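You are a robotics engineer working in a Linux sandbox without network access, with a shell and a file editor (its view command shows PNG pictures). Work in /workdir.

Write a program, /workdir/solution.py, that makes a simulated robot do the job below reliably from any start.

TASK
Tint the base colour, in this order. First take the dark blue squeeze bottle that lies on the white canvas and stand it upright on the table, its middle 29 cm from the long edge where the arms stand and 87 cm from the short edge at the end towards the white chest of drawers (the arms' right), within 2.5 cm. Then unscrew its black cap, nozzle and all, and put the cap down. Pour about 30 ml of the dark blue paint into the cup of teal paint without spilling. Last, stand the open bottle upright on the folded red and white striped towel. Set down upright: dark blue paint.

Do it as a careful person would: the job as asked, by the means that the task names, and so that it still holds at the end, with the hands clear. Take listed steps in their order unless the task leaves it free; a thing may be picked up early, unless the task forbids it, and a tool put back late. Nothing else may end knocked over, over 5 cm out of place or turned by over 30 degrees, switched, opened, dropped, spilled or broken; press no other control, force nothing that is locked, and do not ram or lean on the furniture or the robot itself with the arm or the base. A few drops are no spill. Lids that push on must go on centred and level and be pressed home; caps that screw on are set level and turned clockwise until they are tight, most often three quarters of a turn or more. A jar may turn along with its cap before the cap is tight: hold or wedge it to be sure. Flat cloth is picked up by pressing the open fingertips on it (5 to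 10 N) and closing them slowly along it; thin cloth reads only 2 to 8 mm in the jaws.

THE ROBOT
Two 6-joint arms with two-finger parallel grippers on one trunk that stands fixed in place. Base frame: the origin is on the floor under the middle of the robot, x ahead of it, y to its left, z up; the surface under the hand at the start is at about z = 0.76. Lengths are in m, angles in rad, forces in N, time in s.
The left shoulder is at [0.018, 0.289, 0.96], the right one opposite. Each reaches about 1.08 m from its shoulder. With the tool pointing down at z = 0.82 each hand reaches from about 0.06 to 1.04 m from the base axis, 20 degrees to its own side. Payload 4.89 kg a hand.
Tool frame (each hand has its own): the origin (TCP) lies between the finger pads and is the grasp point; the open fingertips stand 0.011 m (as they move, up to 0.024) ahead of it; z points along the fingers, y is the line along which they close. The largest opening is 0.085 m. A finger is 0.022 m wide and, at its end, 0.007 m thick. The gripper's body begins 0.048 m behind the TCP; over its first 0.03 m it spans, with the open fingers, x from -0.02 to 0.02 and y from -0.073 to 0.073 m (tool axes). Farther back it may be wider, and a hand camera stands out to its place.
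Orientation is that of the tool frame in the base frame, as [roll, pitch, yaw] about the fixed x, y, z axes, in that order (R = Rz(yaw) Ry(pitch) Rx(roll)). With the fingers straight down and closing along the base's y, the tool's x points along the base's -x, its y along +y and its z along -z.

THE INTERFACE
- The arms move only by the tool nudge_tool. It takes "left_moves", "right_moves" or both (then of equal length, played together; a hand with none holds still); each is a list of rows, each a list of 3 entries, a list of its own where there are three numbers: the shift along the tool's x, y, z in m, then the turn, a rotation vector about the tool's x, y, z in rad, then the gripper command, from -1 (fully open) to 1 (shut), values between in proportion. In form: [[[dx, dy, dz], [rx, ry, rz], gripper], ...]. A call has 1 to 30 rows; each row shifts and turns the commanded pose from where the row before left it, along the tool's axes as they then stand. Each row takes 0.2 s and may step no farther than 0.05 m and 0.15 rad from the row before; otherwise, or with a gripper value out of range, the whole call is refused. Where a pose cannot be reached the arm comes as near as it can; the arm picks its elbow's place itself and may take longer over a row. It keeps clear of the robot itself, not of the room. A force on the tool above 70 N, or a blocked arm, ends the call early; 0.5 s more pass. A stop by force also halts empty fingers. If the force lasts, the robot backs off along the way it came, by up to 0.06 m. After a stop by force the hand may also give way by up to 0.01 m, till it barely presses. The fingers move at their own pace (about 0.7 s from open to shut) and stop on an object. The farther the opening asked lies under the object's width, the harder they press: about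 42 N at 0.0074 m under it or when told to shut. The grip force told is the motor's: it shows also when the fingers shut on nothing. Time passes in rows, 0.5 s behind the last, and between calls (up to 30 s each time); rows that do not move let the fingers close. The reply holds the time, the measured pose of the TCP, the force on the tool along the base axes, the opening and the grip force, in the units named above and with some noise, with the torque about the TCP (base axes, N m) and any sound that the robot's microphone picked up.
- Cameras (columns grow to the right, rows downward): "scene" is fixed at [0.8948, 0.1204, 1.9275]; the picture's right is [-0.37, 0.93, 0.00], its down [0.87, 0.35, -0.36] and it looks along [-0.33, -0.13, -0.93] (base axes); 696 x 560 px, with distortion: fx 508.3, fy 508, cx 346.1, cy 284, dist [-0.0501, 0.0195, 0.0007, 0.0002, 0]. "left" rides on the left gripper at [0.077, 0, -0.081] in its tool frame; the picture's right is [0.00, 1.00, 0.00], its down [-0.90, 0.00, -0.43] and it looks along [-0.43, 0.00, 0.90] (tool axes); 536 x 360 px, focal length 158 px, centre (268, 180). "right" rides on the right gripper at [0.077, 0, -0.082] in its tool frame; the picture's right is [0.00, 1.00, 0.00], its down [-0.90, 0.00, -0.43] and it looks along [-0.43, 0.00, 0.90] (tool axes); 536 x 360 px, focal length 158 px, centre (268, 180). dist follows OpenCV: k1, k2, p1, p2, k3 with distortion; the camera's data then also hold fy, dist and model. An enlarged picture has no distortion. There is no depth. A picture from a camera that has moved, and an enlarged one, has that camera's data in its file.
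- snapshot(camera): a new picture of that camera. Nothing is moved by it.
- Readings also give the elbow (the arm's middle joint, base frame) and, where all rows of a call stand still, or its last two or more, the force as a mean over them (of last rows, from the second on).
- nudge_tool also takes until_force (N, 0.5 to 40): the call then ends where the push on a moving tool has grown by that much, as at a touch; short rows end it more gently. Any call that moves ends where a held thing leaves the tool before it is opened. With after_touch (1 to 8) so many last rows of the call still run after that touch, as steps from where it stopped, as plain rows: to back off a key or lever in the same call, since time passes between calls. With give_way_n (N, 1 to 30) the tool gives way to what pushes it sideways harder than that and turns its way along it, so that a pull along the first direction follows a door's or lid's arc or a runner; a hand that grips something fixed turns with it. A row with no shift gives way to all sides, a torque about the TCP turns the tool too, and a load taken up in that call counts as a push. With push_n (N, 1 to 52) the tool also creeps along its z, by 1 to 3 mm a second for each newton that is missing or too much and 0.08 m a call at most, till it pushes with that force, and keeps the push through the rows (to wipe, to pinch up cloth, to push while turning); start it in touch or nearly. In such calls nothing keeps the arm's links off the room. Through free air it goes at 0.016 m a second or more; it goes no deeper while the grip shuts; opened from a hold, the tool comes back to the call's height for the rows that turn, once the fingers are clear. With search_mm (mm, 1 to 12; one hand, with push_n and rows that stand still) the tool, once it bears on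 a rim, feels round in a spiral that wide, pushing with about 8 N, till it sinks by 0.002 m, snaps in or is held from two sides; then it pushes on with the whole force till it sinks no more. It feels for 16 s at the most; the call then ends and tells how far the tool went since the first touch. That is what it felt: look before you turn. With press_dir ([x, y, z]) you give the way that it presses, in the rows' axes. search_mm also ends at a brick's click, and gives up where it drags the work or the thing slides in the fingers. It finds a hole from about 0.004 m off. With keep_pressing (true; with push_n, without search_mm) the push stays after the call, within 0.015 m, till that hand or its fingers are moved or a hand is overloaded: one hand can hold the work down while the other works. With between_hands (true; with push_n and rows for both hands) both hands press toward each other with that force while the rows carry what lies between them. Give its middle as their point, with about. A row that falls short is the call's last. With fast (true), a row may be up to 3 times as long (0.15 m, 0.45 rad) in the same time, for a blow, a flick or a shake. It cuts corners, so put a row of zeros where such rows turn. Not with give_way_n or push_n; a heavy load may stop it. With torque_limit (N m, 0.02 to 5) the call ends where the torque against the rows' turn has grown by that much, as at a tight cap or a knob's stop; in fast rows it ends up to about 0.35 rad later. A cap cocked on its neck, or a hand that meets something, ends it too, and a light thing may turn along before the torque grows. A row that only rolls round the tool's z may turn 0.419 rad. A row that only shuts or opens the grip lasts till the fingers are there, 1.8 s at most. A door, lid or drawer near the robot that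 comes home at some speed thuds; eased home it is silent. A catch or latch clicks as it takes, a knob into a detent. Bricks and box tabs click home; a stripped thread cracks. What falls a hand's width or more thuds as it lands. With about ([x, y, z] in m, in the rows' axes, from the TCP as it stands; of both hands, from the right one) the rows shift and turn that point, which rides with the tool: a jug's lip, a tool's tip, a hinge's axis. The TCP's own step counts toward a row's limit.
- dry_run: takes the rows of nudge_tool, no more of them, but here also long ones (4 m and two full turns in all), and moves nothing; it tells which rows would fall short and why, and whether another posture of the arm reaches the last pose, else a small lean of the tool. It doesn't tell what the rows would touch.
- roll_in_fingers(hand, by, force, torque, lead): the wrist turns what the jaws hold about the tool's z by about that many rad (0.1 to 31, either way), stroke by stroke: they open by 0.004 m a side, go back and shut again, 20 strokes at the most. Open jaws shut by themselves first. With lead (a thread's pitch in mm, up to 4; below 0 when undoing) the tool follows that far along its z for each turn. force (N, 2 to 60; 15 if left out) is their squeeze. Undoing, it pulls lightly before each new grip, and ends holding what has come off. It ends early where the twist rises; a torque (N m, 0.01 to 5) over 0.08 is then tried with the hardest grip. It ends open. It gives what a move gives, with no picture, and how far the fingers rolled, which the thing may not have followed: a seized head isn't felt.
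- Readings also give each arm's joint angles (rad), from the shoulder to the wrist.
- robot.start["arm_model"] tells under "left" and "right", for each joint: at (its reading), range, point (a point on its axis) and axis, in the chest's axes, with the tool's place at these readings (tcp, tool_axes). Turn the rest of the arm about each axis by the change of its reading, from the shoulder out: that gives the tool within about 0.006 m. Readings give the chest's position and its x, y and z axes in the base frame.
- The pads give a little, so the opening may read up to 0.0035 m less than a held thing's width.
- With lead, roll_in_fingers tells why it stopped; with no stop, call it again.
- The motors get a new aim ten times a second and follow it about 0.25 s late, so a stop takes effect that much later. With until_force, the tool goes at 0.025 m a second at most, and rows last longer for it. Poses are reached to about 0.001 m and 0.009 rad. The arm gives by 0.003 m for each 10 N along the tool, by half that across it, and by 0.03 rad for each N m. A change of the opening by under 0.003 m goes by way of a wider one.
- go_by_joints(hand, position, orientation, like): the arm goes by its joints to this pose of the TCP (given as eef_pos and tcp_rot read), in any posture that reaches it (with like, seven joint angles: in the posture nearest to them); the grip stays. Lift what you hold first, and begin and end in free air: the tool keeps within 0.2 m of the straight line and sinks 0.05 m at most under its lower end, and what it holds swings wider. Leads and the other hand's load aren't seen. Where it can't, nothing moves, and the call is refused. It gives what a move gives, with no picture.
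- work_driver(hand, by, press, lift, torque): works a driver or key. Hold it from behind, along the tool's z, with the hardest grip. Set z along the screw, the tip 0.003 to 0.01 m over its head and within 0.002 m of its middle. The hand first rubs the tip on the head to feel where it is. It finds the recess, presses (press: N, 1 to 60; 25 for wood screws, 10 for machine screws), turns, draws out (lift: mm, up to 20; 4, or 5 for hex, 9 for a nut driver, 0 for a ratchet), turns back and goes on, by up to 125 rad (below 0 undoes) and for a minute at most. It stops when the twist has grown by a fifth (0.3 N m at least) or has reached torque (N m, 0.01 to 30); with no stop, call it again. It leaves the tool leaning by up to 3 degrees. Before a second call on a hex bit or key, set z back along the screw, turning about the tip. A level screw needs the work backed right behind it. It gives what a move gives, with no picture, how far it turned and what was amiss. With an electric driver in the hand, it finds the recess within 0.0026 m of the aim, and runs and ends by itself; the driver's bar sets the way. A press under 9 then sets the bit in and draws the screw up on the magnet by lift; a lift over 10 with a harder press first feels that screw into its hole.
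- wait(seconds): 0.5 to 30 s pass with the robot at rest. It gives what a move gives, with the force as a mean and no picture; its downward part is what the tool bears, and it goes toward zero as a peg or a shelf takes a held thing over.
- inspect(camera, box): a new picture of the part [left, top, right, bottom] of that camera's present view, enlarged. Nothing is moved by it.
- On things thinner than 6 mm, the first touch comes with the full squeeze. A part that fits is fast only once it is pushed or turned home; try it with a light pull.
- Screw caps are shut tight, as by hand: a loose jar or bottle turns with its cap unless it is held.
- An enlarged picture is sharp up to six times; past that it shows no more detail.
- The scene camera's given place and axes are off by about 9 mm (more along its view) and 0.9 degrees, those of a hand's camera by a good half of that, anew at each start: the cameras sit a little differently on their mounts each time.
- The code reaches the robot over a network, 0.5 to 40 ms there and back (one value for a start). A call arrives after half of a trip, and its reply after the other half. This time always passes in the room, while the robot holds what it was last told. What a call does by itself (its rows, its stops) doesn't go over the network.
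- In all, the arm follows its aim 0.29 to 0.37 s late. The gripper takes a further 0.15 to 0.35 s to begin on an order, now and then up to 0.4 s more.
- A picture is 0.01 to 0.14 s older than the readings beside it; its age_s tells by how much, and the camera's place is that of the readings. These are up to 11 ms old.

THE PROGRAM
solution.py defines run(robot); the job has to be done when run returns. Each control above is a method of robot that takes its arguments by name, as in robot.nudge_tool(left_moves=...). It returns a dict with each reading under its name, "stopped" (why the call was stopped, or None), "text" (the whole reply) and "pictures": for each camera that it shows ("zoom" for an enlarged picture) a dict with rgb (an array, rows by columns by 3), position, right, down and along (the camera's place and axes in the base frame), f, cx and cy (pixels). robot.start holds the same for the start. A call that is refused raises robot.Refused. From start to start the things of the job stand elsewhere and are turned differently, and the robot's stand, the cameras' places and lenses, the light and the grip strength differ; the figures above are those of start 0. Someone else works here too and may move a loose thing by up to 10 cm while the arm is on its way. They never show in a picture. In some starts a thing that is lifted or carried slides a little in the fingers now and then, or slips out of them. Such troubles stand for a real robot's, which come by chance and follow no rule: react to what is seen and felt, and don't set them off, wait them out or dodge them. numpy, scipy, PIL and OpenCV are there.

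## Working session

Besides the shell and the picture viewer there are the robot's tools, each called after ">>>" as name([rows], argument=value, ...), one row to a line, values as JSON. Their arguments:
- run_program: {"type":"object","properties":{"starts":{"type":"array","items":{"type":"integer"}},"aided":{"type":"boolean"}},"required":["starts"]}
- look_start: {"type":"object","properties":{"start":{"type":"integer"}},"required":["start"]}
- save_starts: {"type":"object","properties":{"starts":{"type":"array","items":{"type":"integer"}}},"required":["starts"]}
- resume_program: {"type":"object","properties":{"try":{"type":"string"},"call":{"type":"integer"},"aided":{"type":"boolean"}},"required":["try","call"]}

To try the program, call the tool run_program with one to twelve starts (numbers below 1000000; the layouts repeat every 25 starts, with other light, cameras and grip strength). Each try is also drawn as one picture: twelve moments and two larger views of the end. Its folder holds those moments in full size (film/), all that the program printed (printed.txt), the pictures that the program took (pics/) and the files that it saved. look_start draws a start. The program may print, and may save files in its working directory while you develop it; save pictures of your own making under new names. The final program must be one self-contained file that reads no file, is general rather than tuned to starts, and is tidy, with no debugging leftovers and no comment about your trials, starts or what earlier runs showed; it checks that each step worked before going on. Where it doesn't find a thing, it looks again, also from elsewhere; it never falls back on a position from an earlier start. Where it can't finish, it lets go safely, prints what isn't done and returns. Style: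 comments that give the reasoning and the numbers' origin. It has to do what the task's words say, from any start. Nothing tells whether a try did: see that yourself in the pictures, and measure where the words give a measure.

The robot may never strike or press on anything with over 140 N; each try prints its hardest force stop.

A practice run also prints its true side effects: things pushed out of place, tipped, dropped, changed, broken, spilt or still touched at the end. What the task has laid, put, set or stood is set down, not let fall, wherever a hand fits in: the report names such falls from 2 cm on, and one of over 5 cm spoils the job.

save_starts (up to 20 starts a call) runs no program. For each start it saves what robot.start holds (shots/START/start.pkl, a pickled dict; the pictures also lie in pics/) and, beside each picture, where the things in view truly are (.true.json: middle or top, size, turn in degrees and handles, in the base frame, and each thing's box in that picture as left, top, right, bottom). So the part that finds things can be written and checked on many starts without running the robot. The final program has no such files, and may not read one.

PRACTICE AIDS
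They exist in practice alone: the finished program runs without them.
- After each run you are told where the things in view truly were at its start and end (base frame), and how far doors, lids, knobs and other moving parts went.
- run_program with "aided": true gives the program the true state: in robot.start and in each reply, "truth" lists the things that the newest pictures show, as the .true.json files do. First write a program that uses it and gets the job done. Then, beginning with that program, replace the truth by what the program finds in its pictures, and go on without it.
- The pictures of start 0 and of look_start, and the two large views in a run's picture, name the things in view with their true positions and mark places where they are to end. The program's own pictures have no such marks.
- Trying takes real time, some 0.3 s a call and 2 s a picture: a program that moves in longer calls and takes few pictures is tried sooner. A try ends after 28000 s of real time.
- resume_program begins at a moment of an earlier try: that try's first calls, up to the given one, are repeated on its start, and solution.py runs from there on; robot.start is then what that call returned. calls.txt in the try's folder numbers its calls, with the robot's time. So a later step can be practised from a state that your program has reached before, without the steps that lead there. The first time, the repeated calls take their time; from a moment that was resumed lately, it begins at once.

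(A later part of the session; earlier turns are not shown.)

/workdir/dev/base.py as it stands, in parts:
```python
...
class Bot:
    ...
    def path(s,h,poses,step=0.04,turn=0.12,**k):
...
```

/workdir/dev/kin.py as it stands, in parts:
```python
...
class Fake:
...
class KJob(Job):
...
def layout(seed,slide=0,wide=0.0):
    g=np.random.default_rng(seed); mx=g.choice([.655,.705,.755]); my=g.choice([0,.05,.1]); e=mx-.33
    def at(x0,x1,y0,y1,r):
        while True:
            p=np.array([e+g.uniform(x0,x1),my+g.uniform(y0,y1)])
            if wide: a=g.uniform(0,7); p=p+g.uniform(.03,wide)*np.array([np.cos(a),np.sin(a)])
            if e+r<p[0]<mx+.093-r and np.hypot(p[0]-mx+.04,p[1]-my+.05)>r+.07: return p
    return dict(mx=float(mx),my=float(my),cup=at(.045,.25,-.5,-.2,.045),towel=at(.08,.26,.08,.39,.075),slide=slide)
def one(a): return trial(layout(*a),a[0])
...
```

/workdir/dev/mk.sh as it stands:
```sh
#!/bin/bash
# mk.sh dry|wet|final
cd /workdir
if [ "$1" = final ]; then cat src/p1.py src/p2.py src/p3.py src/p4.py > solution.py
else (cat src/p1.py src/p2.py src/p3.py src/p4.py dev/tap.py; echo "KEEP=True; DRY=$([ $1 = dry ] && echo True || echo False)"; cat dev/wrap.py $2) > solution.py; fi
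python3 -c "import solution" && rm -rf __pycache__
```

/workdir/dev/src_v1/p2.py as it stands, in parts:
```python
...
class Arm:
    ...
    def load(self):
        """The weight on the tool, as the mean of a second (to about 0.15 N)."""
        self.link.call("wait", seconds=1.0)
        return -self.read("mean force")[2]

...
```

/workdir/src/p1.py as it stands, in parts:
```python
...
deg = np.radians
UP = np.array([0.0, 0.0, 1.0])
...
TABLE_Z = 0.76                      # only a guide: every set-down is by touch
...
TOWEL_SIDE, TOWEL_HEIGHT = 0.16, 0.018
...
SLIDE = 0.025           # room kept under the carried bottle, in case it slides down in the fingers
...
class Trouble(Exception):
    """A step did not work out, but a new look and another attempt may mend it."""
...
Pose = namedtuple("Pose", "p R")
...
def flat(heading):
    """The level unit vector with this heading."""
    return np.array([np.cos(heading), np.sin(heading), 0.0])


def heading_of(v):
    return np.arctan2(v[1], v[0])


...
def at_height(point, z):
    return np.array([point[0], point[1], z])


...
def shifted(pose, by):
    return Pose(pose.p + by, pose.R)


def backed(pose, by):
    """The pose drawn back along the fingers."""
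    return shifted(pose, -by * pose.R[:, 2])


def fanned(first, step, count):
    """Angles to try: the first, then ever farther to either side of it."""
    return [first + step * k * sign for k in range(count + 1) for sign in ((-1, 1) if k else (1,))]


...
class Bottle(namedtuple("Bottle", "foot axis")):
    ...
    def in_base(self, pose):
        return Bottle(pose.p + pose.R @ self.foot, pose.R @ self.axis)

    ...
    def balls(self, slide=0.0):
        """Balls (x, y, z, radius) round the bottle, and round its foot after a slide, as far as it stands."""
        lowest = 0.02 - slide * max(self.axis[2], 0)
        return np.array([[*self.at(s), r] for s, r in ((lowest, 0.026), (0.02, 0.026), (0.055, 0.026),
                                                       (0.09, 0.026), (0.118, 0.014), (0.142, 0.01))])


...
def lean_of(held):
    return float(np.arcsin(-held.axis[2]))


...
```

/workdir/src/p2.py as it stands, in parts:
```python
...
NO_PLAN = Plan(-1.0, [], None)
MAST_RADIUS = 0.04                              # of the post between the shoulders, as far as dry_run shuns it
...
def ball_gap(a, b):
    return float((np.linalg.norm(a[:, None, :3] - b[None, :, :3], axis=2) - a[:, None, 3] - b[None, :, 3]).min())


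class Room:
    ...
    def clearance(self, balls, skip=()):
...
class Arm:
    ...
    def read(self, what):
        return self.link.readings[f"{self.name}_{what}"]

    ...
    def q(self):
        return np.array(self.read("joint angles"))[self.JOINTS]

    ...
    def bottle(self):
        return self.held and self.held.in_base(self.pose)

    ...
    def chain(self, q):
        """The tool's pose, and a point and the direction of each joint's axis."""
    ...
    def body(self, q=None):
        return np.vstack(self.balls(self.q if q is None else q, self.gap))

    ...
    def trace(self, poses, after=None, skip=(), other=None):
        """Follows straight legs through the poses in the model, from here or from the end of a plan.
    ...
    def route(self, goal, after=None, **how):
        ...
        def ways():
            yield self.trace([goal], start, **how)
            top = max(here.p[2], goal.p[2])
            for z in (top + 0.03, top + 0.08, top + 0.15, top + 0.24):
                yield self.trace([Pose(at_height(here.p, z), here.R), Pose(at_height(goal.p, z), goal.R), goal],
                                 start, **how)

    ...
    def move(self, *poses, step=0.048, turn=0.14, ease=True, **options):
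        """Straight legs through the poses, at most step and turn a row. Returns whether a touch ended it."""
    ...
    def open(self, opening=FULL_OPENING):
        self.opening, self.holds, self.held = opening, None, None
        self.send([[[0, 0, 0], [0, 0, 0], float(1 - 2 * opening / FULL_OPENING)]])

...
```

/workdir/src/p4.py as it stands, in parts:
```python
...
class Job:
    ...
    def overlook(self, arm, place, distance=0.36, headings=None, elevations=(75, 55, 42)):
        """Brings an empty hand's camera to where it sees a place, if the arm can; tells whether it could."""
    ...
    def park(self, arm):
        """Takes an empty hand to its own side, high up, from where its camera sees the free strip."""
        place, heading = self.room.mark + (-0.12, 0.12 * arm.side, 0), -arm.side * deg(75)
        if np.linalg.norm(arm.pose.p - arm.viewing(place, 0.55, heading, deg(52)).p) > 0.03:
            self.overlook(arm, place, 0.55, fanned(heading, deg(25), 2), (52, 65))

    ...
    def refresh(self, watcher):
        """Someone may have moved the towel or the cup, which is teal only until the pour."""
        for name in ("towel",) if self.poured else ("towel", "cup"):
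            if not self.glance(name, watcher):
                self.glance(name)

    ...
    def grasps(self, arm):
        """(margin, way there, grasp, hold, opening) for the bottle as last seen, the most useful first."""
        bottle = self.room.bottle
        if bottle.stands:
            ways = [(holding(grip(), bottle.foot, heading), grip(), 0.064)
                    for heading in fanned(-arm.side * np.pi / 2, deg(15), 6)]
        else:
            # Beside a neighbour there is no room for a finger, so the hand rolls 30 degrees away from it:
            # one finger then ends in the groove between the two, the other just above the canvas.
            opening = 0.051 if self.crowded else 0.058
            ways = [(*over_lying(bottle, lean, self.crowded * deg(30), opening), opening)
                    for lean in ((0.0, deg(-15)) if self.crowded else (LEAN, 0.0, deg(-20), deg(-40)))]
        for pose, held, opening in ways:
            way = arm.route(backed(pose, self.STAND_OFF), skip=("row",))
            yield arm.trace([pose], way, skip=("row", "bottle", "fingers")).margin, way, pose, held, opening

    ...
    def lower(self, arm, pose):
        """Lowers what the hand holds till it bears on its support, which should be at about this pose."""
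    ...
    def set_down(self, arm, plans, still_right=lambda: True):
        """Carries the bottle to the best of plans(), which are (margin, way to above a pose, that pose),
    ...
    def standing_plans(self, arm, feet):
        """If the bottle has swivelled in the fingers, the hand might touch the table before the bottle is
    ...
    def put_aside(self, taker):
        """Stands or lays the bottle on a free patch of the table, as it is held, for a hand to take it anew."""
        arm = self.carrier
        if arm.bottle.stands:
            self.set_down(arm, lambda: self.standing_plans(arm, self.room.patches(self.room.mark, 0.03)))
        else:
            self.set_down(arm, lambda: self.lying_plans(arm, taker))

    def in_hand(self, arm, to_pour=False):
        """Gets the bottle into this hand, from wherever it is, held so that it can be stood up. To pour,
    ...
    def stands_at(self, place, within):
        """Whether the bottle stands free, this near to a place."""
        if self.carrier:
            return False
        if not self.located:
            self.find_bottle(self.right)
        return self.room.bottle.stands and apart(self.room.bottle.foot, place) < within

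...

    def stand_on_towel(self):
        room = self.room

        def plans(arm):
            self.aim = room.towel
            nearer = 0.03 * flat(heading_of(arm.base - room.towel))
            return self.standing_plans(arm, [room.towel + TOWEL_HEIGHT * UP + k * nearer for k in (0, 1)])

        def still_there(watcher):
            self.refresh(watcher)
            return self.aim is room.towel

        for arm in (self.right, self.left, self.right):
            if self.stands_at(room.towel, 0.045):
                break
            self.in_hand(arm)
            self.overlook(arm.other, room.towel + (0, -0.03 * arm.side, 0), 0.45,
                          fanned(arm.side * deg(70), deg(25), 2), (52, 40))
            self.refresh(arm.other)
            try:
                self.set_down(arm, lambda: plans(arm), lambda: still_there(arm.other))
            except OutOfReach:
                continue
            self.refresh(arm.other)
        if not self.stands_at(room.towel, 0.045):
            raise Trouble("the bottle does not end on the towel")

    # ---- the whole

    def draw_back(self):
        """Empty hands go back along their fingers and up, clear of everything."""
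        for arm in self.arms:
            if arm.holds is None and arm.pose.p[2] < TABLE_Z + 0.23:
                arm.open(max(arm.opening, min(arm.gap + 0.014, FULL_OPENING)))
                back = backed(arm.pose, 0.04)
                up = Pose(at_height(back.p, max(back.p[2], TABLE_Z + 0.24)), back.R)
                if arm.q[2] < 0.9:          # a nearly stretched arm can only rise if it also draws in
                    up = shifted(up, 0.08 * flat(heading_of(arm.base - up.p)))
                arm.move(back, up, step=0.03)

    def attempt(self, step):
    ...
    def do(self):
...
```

```bash
cd /workdir; OMP_NUM_THREADS=1 python3 dev/k2.py 5 0.3 0.1 | cut -c1-220 | head -24 | tail -12; cat > dev/k3.py <<'EOF'
import sys; sys.path.insert(0,'/workdir/dev')
import kin; from kin import *
seed=int(sys.argv[1]); L=layout(seed,*map(float,sys.argv[2:4])); print(L)
def margins(self,q,skip=()):
    pose=self.chain(q)[0]; upper,lower,fingers=self.balls(q,0.058); moving=np.vstack([lower,fingers])
    if self.held: moving=np.vstack([moving,self.held.in_base(pose).balls(SLIDE)])
    whole=np.vstack([upper,moving])
    return np.array([0.2*(q-self.limits[:,0]).min(),0.2*(self.limits[:,1]-q).min(),0.2*(np.sin(q[4])-.3),self.room.clearance(moving[2:]),(np.hypot(whole[:,0],whole[:,1])-whole[:,3]).min()-MAST_RADIUS,ball_gap(lower[12:],upper)-.015,ball_gap(whole,self.other.body())-.025])
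_s=Job.set_down
def sd(self,arm,*a):
    try: return _s(self,arm,*a)
    except OutOfReach:
        print('FAIL at',arm.pose.p,arm.q,'margins',margins(arm,arm.q),'held',arm.held,np.degrees(lean_of(arm.held)),'other',arm.other.pose.p); raise SystemExit
Job.set_down=sd
f=Fake(); j=KJob(f); f.job=j; j.L=L; j.rng=np.random.default_rng(seed); j.do()
EOF
for i in 5 18 41 58; do OMP_NUM_THREADS=1 python3 dev/k3.py $i 0.3 0.1; done
```

```text
right ['stand_on_mark', 'in_hand', 'take'] [([0.916, -0.014, 0.909], -2)] q [0.174 1.207 0.375 1.701 1.06  0.24 ]
right ['stand_on_mark', 'in_hand', 'take'] [([0.917, 0.001, 0.883], -2)] q [0.19  1.249 0.358 1.736 1.062 0.258]
right ['put_aside', 'set_down', 'lift'] [([0.916, -0.019, 0.913], -2)] q [0.169 1.197 0.384 1.697 1.059 0.234]
right ['put_aside', 'set_down', 'lift'] [([0.916, -0.019, 0.953], -2)] q [0.169 1.211 0.254 1.581 1.059 0.234]
Trouble: the right hand cannot set the bottle down.
Trouble: the right hand cannot set the bottle down.
Trouble: the right hand cannot set the bottle down.
Trouble: the right hand cannot set the bottle down.
Trouble: the right hand cannot set the bottle down.
Trouble: the right hand cannot set the bottle down.
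Stopped, because the right hand cannot set the bottle down. Not done: stand the bottle on the mark, unscrew the cap, put the cap down, pour the paint, stand the bottle on the towel.
Trouble: the right hand cannot set the bottle down.
{'mx': 0.755, 'my': 0.1, 'cup': array([ 0.622, -0.215]), 'towel': array([0.606, 0.317]), 'slide': 0.3}
FAIL at [ 0.916 -0.019  0.953] [0.169 1.211 0.254 1.581 1.059 0.234] margins [0.021 0.149 0.114 0.027 0.181 0.26  0.403] held Bottle(foot=array([0.052, 0.   , 0.016]), axis=array([-1.,  0., -0.])) 0.0 other [0.536 0.404 1.143]
{'mx': 0.755, 'my': 0.05, 'cup': array([ 0.699, -0.312]), 'towel': array([0.567, 0.28 ]), 'slide': 0.3}
FAIL at [ 0.699 -0.322  1.009] [-0.381  0.466  1.512  1.406  0.637 -2.246] margins [0.162 0.254 0.059 0.028 0.207 0.26  0.139] held Bottle(foot=array([0.061, 0.   , 0.053]), axis=array([-0.766,  0.   , -0.643])) 40.01460196804521 other [ 0.699 -0.123  1.017]
{'mx': 0.705, 'my': 0.1, 'cup': array([ 0.656, -0.405]), 'towel': array([0.492, 0.291]), 'slide': 0.3}
FAIL at [ 0.656 -0.415  1.009] [-0.544  0.434  1.526  1.228  0.736 -2.451] margins [0.121 0.251 0.074 0.03  0.224 0.26  0.131] held Bottle(foot=array([0.067, 0.   , 0.038]), axis=array([-0.926,  0.   , -0.377])) 22.15228593766212 other [ 0.656 -0.216  1.017]
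{'mx': 0.705, 'my': 0.0, 'cup': array([ 0.61 , -0.338]), 'towel': array([0.518, 0.23 ]), 'slide': 0.3}
FAIL at [ 0.61  -0.348  1.009] [-0.484  0.292  1.739  1.352  0.697 -2.381] margins [0.135 0.208 0.068 0.03  0.218 0.255 0.138] held Bottle(foot=array([0.061, 0.   , 0.049]), axis=array([-0.799,  0.   , -0.602])) 36.99790882523138 other [ 0.61  -0.15   1.017]
```

```bash
cd /workdir; python3 - <<'EOF'
s=open('src/p2.py').read()
s=s.replace("for z in (top + 0.03, top + 0.08,","for z in (top, top + 0.03, top + 0.08,")
open('src/p2.py','w').write(s)
s=open('src/p4.py').read()
s=s.replace("""        arm = self.carrier
        if arm.bottle.stands:
""","""        arm = self.carrier
        if not arm.other.holds:
            self.park(arm.other)
        if arm.bottle.stands:
""")
open('src/p4.py','w').write(s)
EOF
(OMP_NUM_THREADS=1 python3 dev/kin.py 100 0.3 0.1) 2>&1 | cut -c1-420
```

```text
4 0.755 0.1 [ 0.636 -0.068] [0.604 0.514] None 66 3.9 ['!! unreachable right [0.655 0.128 0.881] None', '!! unreachable right [0.659 0.129 0.89 ] None', '!! unreachable right [0.664 0.131 0.899] None', 'The hands are not clear, because the right arm fell short of its aim.']
17 0.755 0.1 [ 0.515 -0.346] [0.752 0.456] (90, 0) 500 15.3 ['Trouble: the bottle does not end on the towel.', 'Stopped, because the bottle does not end on the towel. Not done: stand the bottle on the towel.']
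86 0.755 0.05 [ 0.668 -0.116] [0.548 0.226] None 48 4.2 ['Trouble: the right hand cannot set the bottle down.', 'Stopped, because the right hand cannot set the bottle down. Not done: stand the bottle on the mark, unscrew the cap, put the cap down, pour the paint, stand the bottle on the towel.']
91 0.755 0.0 [ 0.616 -0.176] [0.726 0.166] None 51 4.3 ['Trouble: the right hand cannot set the bottle down.', 'Stopped, because the right hand cannot set the bottle down. Not done: stand the bottle on the mark, unscrew the cap, put the cap down, pour the paint, stand the bottle on the towel.']
bad 4 of 100 stopped 4 sim [133. 500.] cpu [ 2.25 15.3 ] [((90, 0), 76), ((90, -44), 13), ((90, -22), 4), (None, 3), ((70, 22), 1), ((30, 44), 1), ((110, -22), 1), ((30, 66), 1)]
```

```bash
cd /workdir; python3 - <<'EOF'
import glob,json,numpy as np
rows=[]
for s in sorted(glob.glob('shots/*'),key=lambda p:int(p.split('/')[1])):
    T={}
    for f in glob.glob(s+'/**/*.true.json',recursive=True):
        j=json.load(open(f)); j=j if isinstance(j,list) else j.get('things',j)
        for t in j: T[t['name']]=t
    try:
        m=T['table middle']['top']; c=T['paint cup']['centre']; w=T['folded tea towel']['centre']; k=np.array(m[:2])-(.04,.05)
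        print(s,m[:2],c[:2],w[:2],round(np.linalg.norm(k-c[:2]),2),round(np.linalg.norm(k-w[:2]),2))
    except KeyError as e: print(s,'no',e)
EOF
OMP_NUM_THREADS=1 python3 dev/k2.py 4 0.3 0.1 | cut -c1-220 | sed -n '16,40p';OMP_NUM_THREADS=1 python3 dev/k3.py 86 0.3 0.1; OMP_NUM_THREADS=1 python3 dev/k3.py 91 0.3 0.1;  OMP_NUM_THREADS=1 python3 dev/k2.py 17 0.3 0.1 | cut -c1-200 | grep -n towel | head -24
```

```text
shots/0 [0.755, 0.05] [0.553, -0.346] [0.65, 0.181] 0.38 0.19
shots/1 [0.705, 0.05] [0.52, -0.274] [0.502, 0.26] 0.31 0.31
shots/2 [0.755, 0.05] [0.662, -0.231] [0.535, 0.322] 0.24 0.37
shots/3 [0.655, 0.1] [0.396, -0.124] [0.473, 0.396] 0.28 0.37
shots/4 [0.705, 0.05] [0.453, -0.4] [0.507, 0.333] 0.45 0.37
shots/5 [0.705, 0.1] [0.607, -0.173] [0.47, 0.307] 0.23 0.32
shots/6 [0.705, 0.0] [0.424, -0.395] [0.455, 0.09] 0.42 0.25
shots/7 [0.705, 0.1] [0.549, -0.34] [0.503, 0.373] 0.41 0.36
shots/8 [0.705, 0.0] [0.546, -0.271] [0.555, 0.149] 0.25 0.23
shots/9 [0.705, 0.05] [0.435, -0.287] [0.573, 0.16] 0.37 0.18
shots/10 [0.705, 0.0] [0.467, -0.399] [0.531, 0.101] 0.4 0.2
shots/11 [0.705, 0.0] [0.541, -0.477] [0.467, 0.346] 0.44 0.44
shots/12 [0.705, 0.05] [0.518, -0.316] [0.569, 0.252] 0.35 0.27
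shots/13 [0.655, 0.1] [0.411, -0.346] [0.459, 0.374] 0.45 0.36
shots/14 [0.705, 0.1] [0.484, -0.193] [0.555, 0.475] 0.3 0.44
shots/15 [0.755, 0.05] [0.633, -0.163] [0.68, 0.322] 0.18 0.32
shots/16 [0.705, 0.1] [0.498, -0.357] [0.627, 0.334] 0.44 0.29
shots/17 [0.655, 0.1] [0.391, -0.293] [0.514, 0.47] 0.41 0.43
shots/18 [0.755, 0.0] [0.61, -0.258] [0.532, 0.244] 0.23 0.35
shots/19 [0.655, 0.05] [0.439, -0.3] [0.491, 0.386] 0.35 0.41
shots/20 [0.705, 0.1] [0.442, -0.24] [0.522, 0.308] 0.37 0.29
shots/21 [0.705, 0.05] [0.595, -0.326] [0.538, 0.192] 0.33 0.23
shots/22 [0.755, 0.0] [0.659, -0.468] [0.552, 0.362] 0.42 0.44
shots/23 [0.755, 0.0] [0.555, -0.418] [0.667, 0.197] 0.4 0.25
shots/24 [0.705, 0.0] [0.455, -0.393] [0.594, 0.315] 0.4 0.37
shots/25 [0.755, 0.05] [0.553, -0.346] [0.65, 0.181] 0.38 0.19
shots/26 [0.705, 0.05] [0.52, -0.274] [0.502, 0.26] 0.31 0.31
shots/27 [0.755, 0.05] [0.662, -0.231] [0.535, 0.322] 0.24 0.37
shots/28 [0.655, 0.1] [0.396, -0.124] [0.473, 0.396] 0.28 0.37
shots/29 [0.705, 0.05] [0.453, -0.4] [0.507, 0.333] 0.45 0.37
shots/30 [0.705, 0.1] [0.607, -0.173] [0.47, 0.307] 0.23 0.32
shots/31 [0.705, 0.0] [0.424, -0.395] [0.455, 0.09] 0.42 0.25
shots/32 [0.705, 0.1] [0.549, -0.34] [0.503, 0.373] 0.41 0.36
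shots/33 [0.705, 0.0] [0.546, -0.271] [0.555, 0.149] 0.25 0.23
shots/34 [0.705, 0.05] [0.435, -0.287] [0.573, 0.16] 0.37 0.18
shots/35 [0.705, 0.0] [0.467, -0.399] [0.531, 0.101] 0.4 0.2
shots/36 [0.705, 0.0] [0.541, -0.477] [0.467, 0.346] 0.44 0.44
shots/37 [0.705, 0.05] [0.518, -0.316] [0.569, 0.252] 0.35 0.27
shots/38 [0.655, 0.1] [0.411, -0.346] [0.459, 0.374] 0.45 0.36
shots/39 [0.705, 0.1] [0.484, -0.193] [0.555, 0.475] 0.3 0.44
right ['put_aside', 'set_down', 'lift'] [([0.916, -0.019, 0.953], -2)] q [0.169 1.211 0.254 1.581 1.059 0.234]
right ['in_hand', 'put_aside', 'set_down'] [([0.916, -0.019, 0.953], -2), ([0.658, 0.113, 0.953], -10), ([0.658, 0.113, 0.822], -10)] q [0.56  0.898 1.095 1.993 1.571 0.735]
right ['put_aside', 'set_down', 'lower'] [([0.658, 0.113, 0.782], -10)] q [0.56  0.928 1.111 2.039 1.571 0.735]
right ['in_hand', 'put_aside', 'set_down'] [([0.658, 0.113, 0.846], -10)] q [0.56  0.874 1.077 1.95  1.571 0.735]
right ['stand_on_mark', 'in_hand', 'take'] [([0.686, 0.108, 0.831], -10)] q [0.449 1.296 0.254 1.112 1.275 0.556]
right ['stand_on_mark', 'in_hand', 'take'] [([0.676, 0.11, 0.814], -10)] q [0.455 1.246 0.402 1.211 1.272 0.563]
right ['stand_on_mark', 'in_hand', 'take'] [([0.661, 0.112, 0.788], -10)] q [0.465 1.208 0.545 1.32  1.268 0.572]
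right ['stand_on_mark', 'set_down', 'lift'] [([0.661, 0.112, 0.803], -10)] q [0.465 1.197 0.53  1.293 1.268 0.572]
Trouble: the right hand cannot set the bottle down.
Trouble: the right hand cannot set the bottle down.
Trouble: the right hand cannot set the bottle down.
Trouble: the right hand cannot set the bottle down.
Trouble: the right hand cannot set the bottle down.
Trouble: the right hand cannot set the bottle down.
Stopped, because the right hand cannot set the bottle down. Not done: stand the bottle on the mark, unscrew the cap, put the cap down, pour the paint, stand the bottle on the towel.
right ['<lambda>', 'put_aside', 'set_down'] [([0.601, 0.114, 0.813], 15)] q [0.555 1.13  0.622 1.247 1.426 0.255]
right ['put_aside', 'set_down', 'lower'] [([0.601, 0.114, 0.773], 15)] q [0.555 1.151 0.648 1.295 1.426 0.255]
right ['<lambda>', 'put_aside', 'set_down'] [([0.626, 0.12, 0.829], 15)] q [0.547 1.232 0.374 1.1   1.43  0.248]
!! unreachable right [0.64  0.124 0.855] None
Trouble: the right arm fell short of its aim.
!! unreachable right [0.64  0.124 0.855] None
!! unreachable right [0.645 0.126 0.864] None
Trouble: the right arm fell short of its aim.
!! unreachable right [0.645 0.126 0.864] None
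!! unreachable right [0.65  0.127 0.873] None
{'mx': 0.755, 'my': 0.05, 'cup': array([ 0.668, -0.116]), 'towel': array([0.548, 0.226]), 'slide': 0.3}
FAIL at [0.661 0.062 0.803] [0.413 1.088 0.744 1.384 1.29  0.523] margins [0.119 0.173 0.132 0.026 0.167 0.26  0.3  ] held Bottle(foot=array([0.045, 0.   , 0.033]), axis=array([-0.866,  0.   , -0.5  ])) 29.999999999999996 other [0.536 0.354 1.143]
{'mx': 0.755, 'my': 0.0, 'cup': array([ 0.616, -0.176]), 'towel': array([0.726, 0.166]), 'slide': 0.3}
FAIL at [0.661 0.015 0.808] [ 0.481  1.115  0.664  1.265  1.679 -0.189] margins [0.103 0.168 0.139 0.029 0.159 0.26  0.201] held Bottle(foot=array([0.045, 0.   , 0.033]), axis=array([-0.866,  0.   , -0.5  ])) 29.999999999999996 other [0.536 0.304 1.143]
1:{'mx': 0.755, 'my': 0.1, 'cup': array([ 0.515, -0.346]), 'towel': array([0.752, 0.456]), 'slide': 0.3}
50:left ['attempt', 'stand_on_towel', 'overlook'] [([0.691, 0.652, 1.064], -70)] q [-0.672  0.426  1.256  1.571  1.248 -1.912]
58:left ['stand_on_towel', 'in_hand', 'take'] [([0.705, 0.101, 0.84], -75)] q [-0.03   0.776  1.84   2.995  0.568 -1.129]
59:left ['stand_on_towel', 'in_hand', 'take'] [([0.71, 0.084, 0.83], -75)] q [-0.001  0.816  1.806  3.043  0.579 -1.08 ]
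60:left ['stand_on_towel', 'in_hand', 'take'] [([0.716, 0.059, 0.816], -75)] q [ 0.04   0.876  1.751  3.104  0.597 -1.013]
61:right ['attempt', 'stand_on_towel', 'overlook'] [([0.691, 0.259, 1.064], 70)] q [ 0.627  1.028  0.325  1.64   1.383 -0.567]
62:left ['stand_on_towel', 'set_down', 'lift'] [([0.716, 0.059, 0.86], -75)] q [ 0.04   0.785  1.764  3.025  0.597 -1.013]
68:right ['stand_on_towel', 'in_hand', 'take'] [([0.718, 0.004, 0.84], 90)] q [ 0.12   0.863  1.56   2.627  0.536 -1.335]
69:right ['stand_on_towel', 'in_hand', 'take'] [([0.718, 0.021, 0.83], 90)] q [ 0.145  0.898  1.534  2.678  0.542 -1.287]
70:right ['stand_on_towel', 'in_hand', 'take'] [([0.718, 0.047, 0.816], 90)] q [ 0.182  0.952  1.49   2.746  0.552 -1.218]
71:left ['attempt', 'stand_on_towel', 'overlook'] [([0.691, 0.652, 1.064], -70)] q [-0.672  0.426  1.256  1.571  1.248 -1.912]
72:right ['stand_on_towel', 'set_down', 'lift'] [([0.718, 0.047, 0.86], 90)] q [ 0.182  0.873  1.499  2.676  0.552 -1.218]
73:Trouble: the bottle does not end on the towel.
74:left ['attempt', 'stand_on_towel', 'overlook'] [([0.691, 0.652, 1.064], -70)] q [-0.672  0.426  1.256  1.571  1.248 -1.912]
82:left ['stand_on_towel', 'in_hand', 'take'] [([0.705, 0.101, 0.84], -75)] q [-0.03   0.776  1.84   2.995  0.568 -1.129]
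83:left ['stand_on_towel', 'in_hand', 'take'] [([0.71, 0.084, 0.83], -75)] q [-0.001  0.816  1.806  3.043  0.579 -1.08 ]
84:left ['stand_on_towel', 'in_hand', 'take'] [([0.716, 0.059, 0.816], -75)] q [ 0.04   0.876  1.751  3.104  0.597 -1.013]
85:right ['attempt', 'stand_on_towel', 'overlook'] [([0.691, 0.259, 1.064], 70)] q [ 0.627  1.028  0.325  1.64   1.383 -0.567]
86:left ['stand_on_towel', 'set_down', 'lift'] [([0.716, 0.059, 0.86], -75)] q [ 0.04   0.785  1.764  3.025  0.597 -1.013]
94:right ['stand_on_towel', 'in_hand', 'take'] [([0.718, 0.004, 0.84], 90)] q [ 0.12   0.863  1.56   2.627  0.536 -1.335]
95:right ['stand_on_towel', 'in_hand', 'take'] [([0.718, 0.021, 0.83], 90)] q [ 0.145  0.898  1.534  2.678  0.542 -1.287]
96:right ['stand_on_towel', 'in_hand', 'take'] [([0.718, 0.047, 0.816], 90)] q [ 0.182  0.952  1.49   2.746  0.552 -1.218]
97:left ['attempt', 'stand_on_towel', 'overlook'] [([0.691, 0.652, 1.064], -70)] q [-0.672  0.426  1.256  1.571  1.248 -1.912]
98:right ['stand_on_towel', 'set_down', 'lift'] [([0.718, 0.047, 0.86], 90)] q [ 0.182  0.873  1.499  2.676  0.552 -1.218]
```

```bash
cd /workdir; python3 - <<'EOF'
s=open('src/p4.py').read()
s=s.replace("fanned(-arm.side * np.pi / 2, deg(15), 6)","fanned(-arm.side * np.pi / 2, deg(15), 9)")
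s=s.replace("""                back = backed(arm.pose, 0.04)
                up = Pose(at_height(back.p, max(back.p[2], TABLE_Z + 0.24)), back.R)
                if arm.q[2] < 0.9:          # a nearly stretched arm can only rise if it also draws in
                    up = shifted(up, 0.08 * flat(heading_of(arm.base - up.p)))
                arm.move(back, up, step=0.03)
""","""                for back, inward in ((0.04, 0.0), (0.04, 0.08), (0.0, 0.12)):   # a stretched arm has to draw in
                    free = backed(arm.pose, back)
                    up = Pose(at_height(free.p, TABLE_Z + 0.24) + inward * flat(heading_of(arm.base - free.p)), free.R)
                    if arm.trace([free, up], skip=("fingers", "bottle", "row", "other")) is not NO_PLAN:
                        break
                arm.move(free, up, step=0.03)
""")
a=s.index("    def stand_on_towel("); b=s.index("    # ---- the whole")
s=s[:a]+'''    def stand_on_towel(self):
        """If the right hand does not reach the towel, it puts the bottle aside for the left one."""
        room, aims = self.room, []

        def plans(arm):
            aims.append(room.towel)
            nearer = 0.03 * flat(heading_of(arm.base - room.towel))
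            return self.standing_plans(arm, [room.towel + TOWEL_HEIGHT * UP + k * nearer for k in (0, 1)])

        def still_there(watcher):
            self.refresh(watcher)
            return aims[-1] is room.towel

        for arm in (self.right, self.left, self.right):
            if self.stands_at(room.towel, 0.045):
                break
            self.in_hand(arm)
            if arm is self.right:       # the left hand makes room, and watches the towel from beyond it
                self.overlook(self.left, room.towel + (0, 0.03, 0), 0.45, fanned(deg(-70), deg(25), 2), (52, 40))
            self.refresh(arm.other)
            try:
                self.set_down(arm, lambda: plans(arm), lambda: still_there(arm.other))
            except OutOfReach:
                continue
            self.refresh(arm.other)
        if not self.stands_at(room.towel, 0.045):
            raise Trouble("the bottle does not end on the towel")

'''+s[b:]
open('src/p4.py','w').write(s)
EOF
(OMP_NUM_THREADS=1 python3 dev/kin.py 200 0.3 0.1) 2>&1 | cut -c1-420; dev/mk.sh dry
```

```text
bad 0 of 200 stopped 0 sim [134. 213.] cpu [ 2.5 11.6] [((90, 0), 149), ((90, -44), 33), ((90, -22), 8), ((70, 22), 4), ((110, -22), 2), ((30, 66), 2), ((30, 44), 1), ((50, 44), 1)]
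```

```bash
cd /workdir; dev/mk.sh wet; df -h /workdir | tail -1
```

```text
/dev/vda        252G  2.1G   80G   3% /
```

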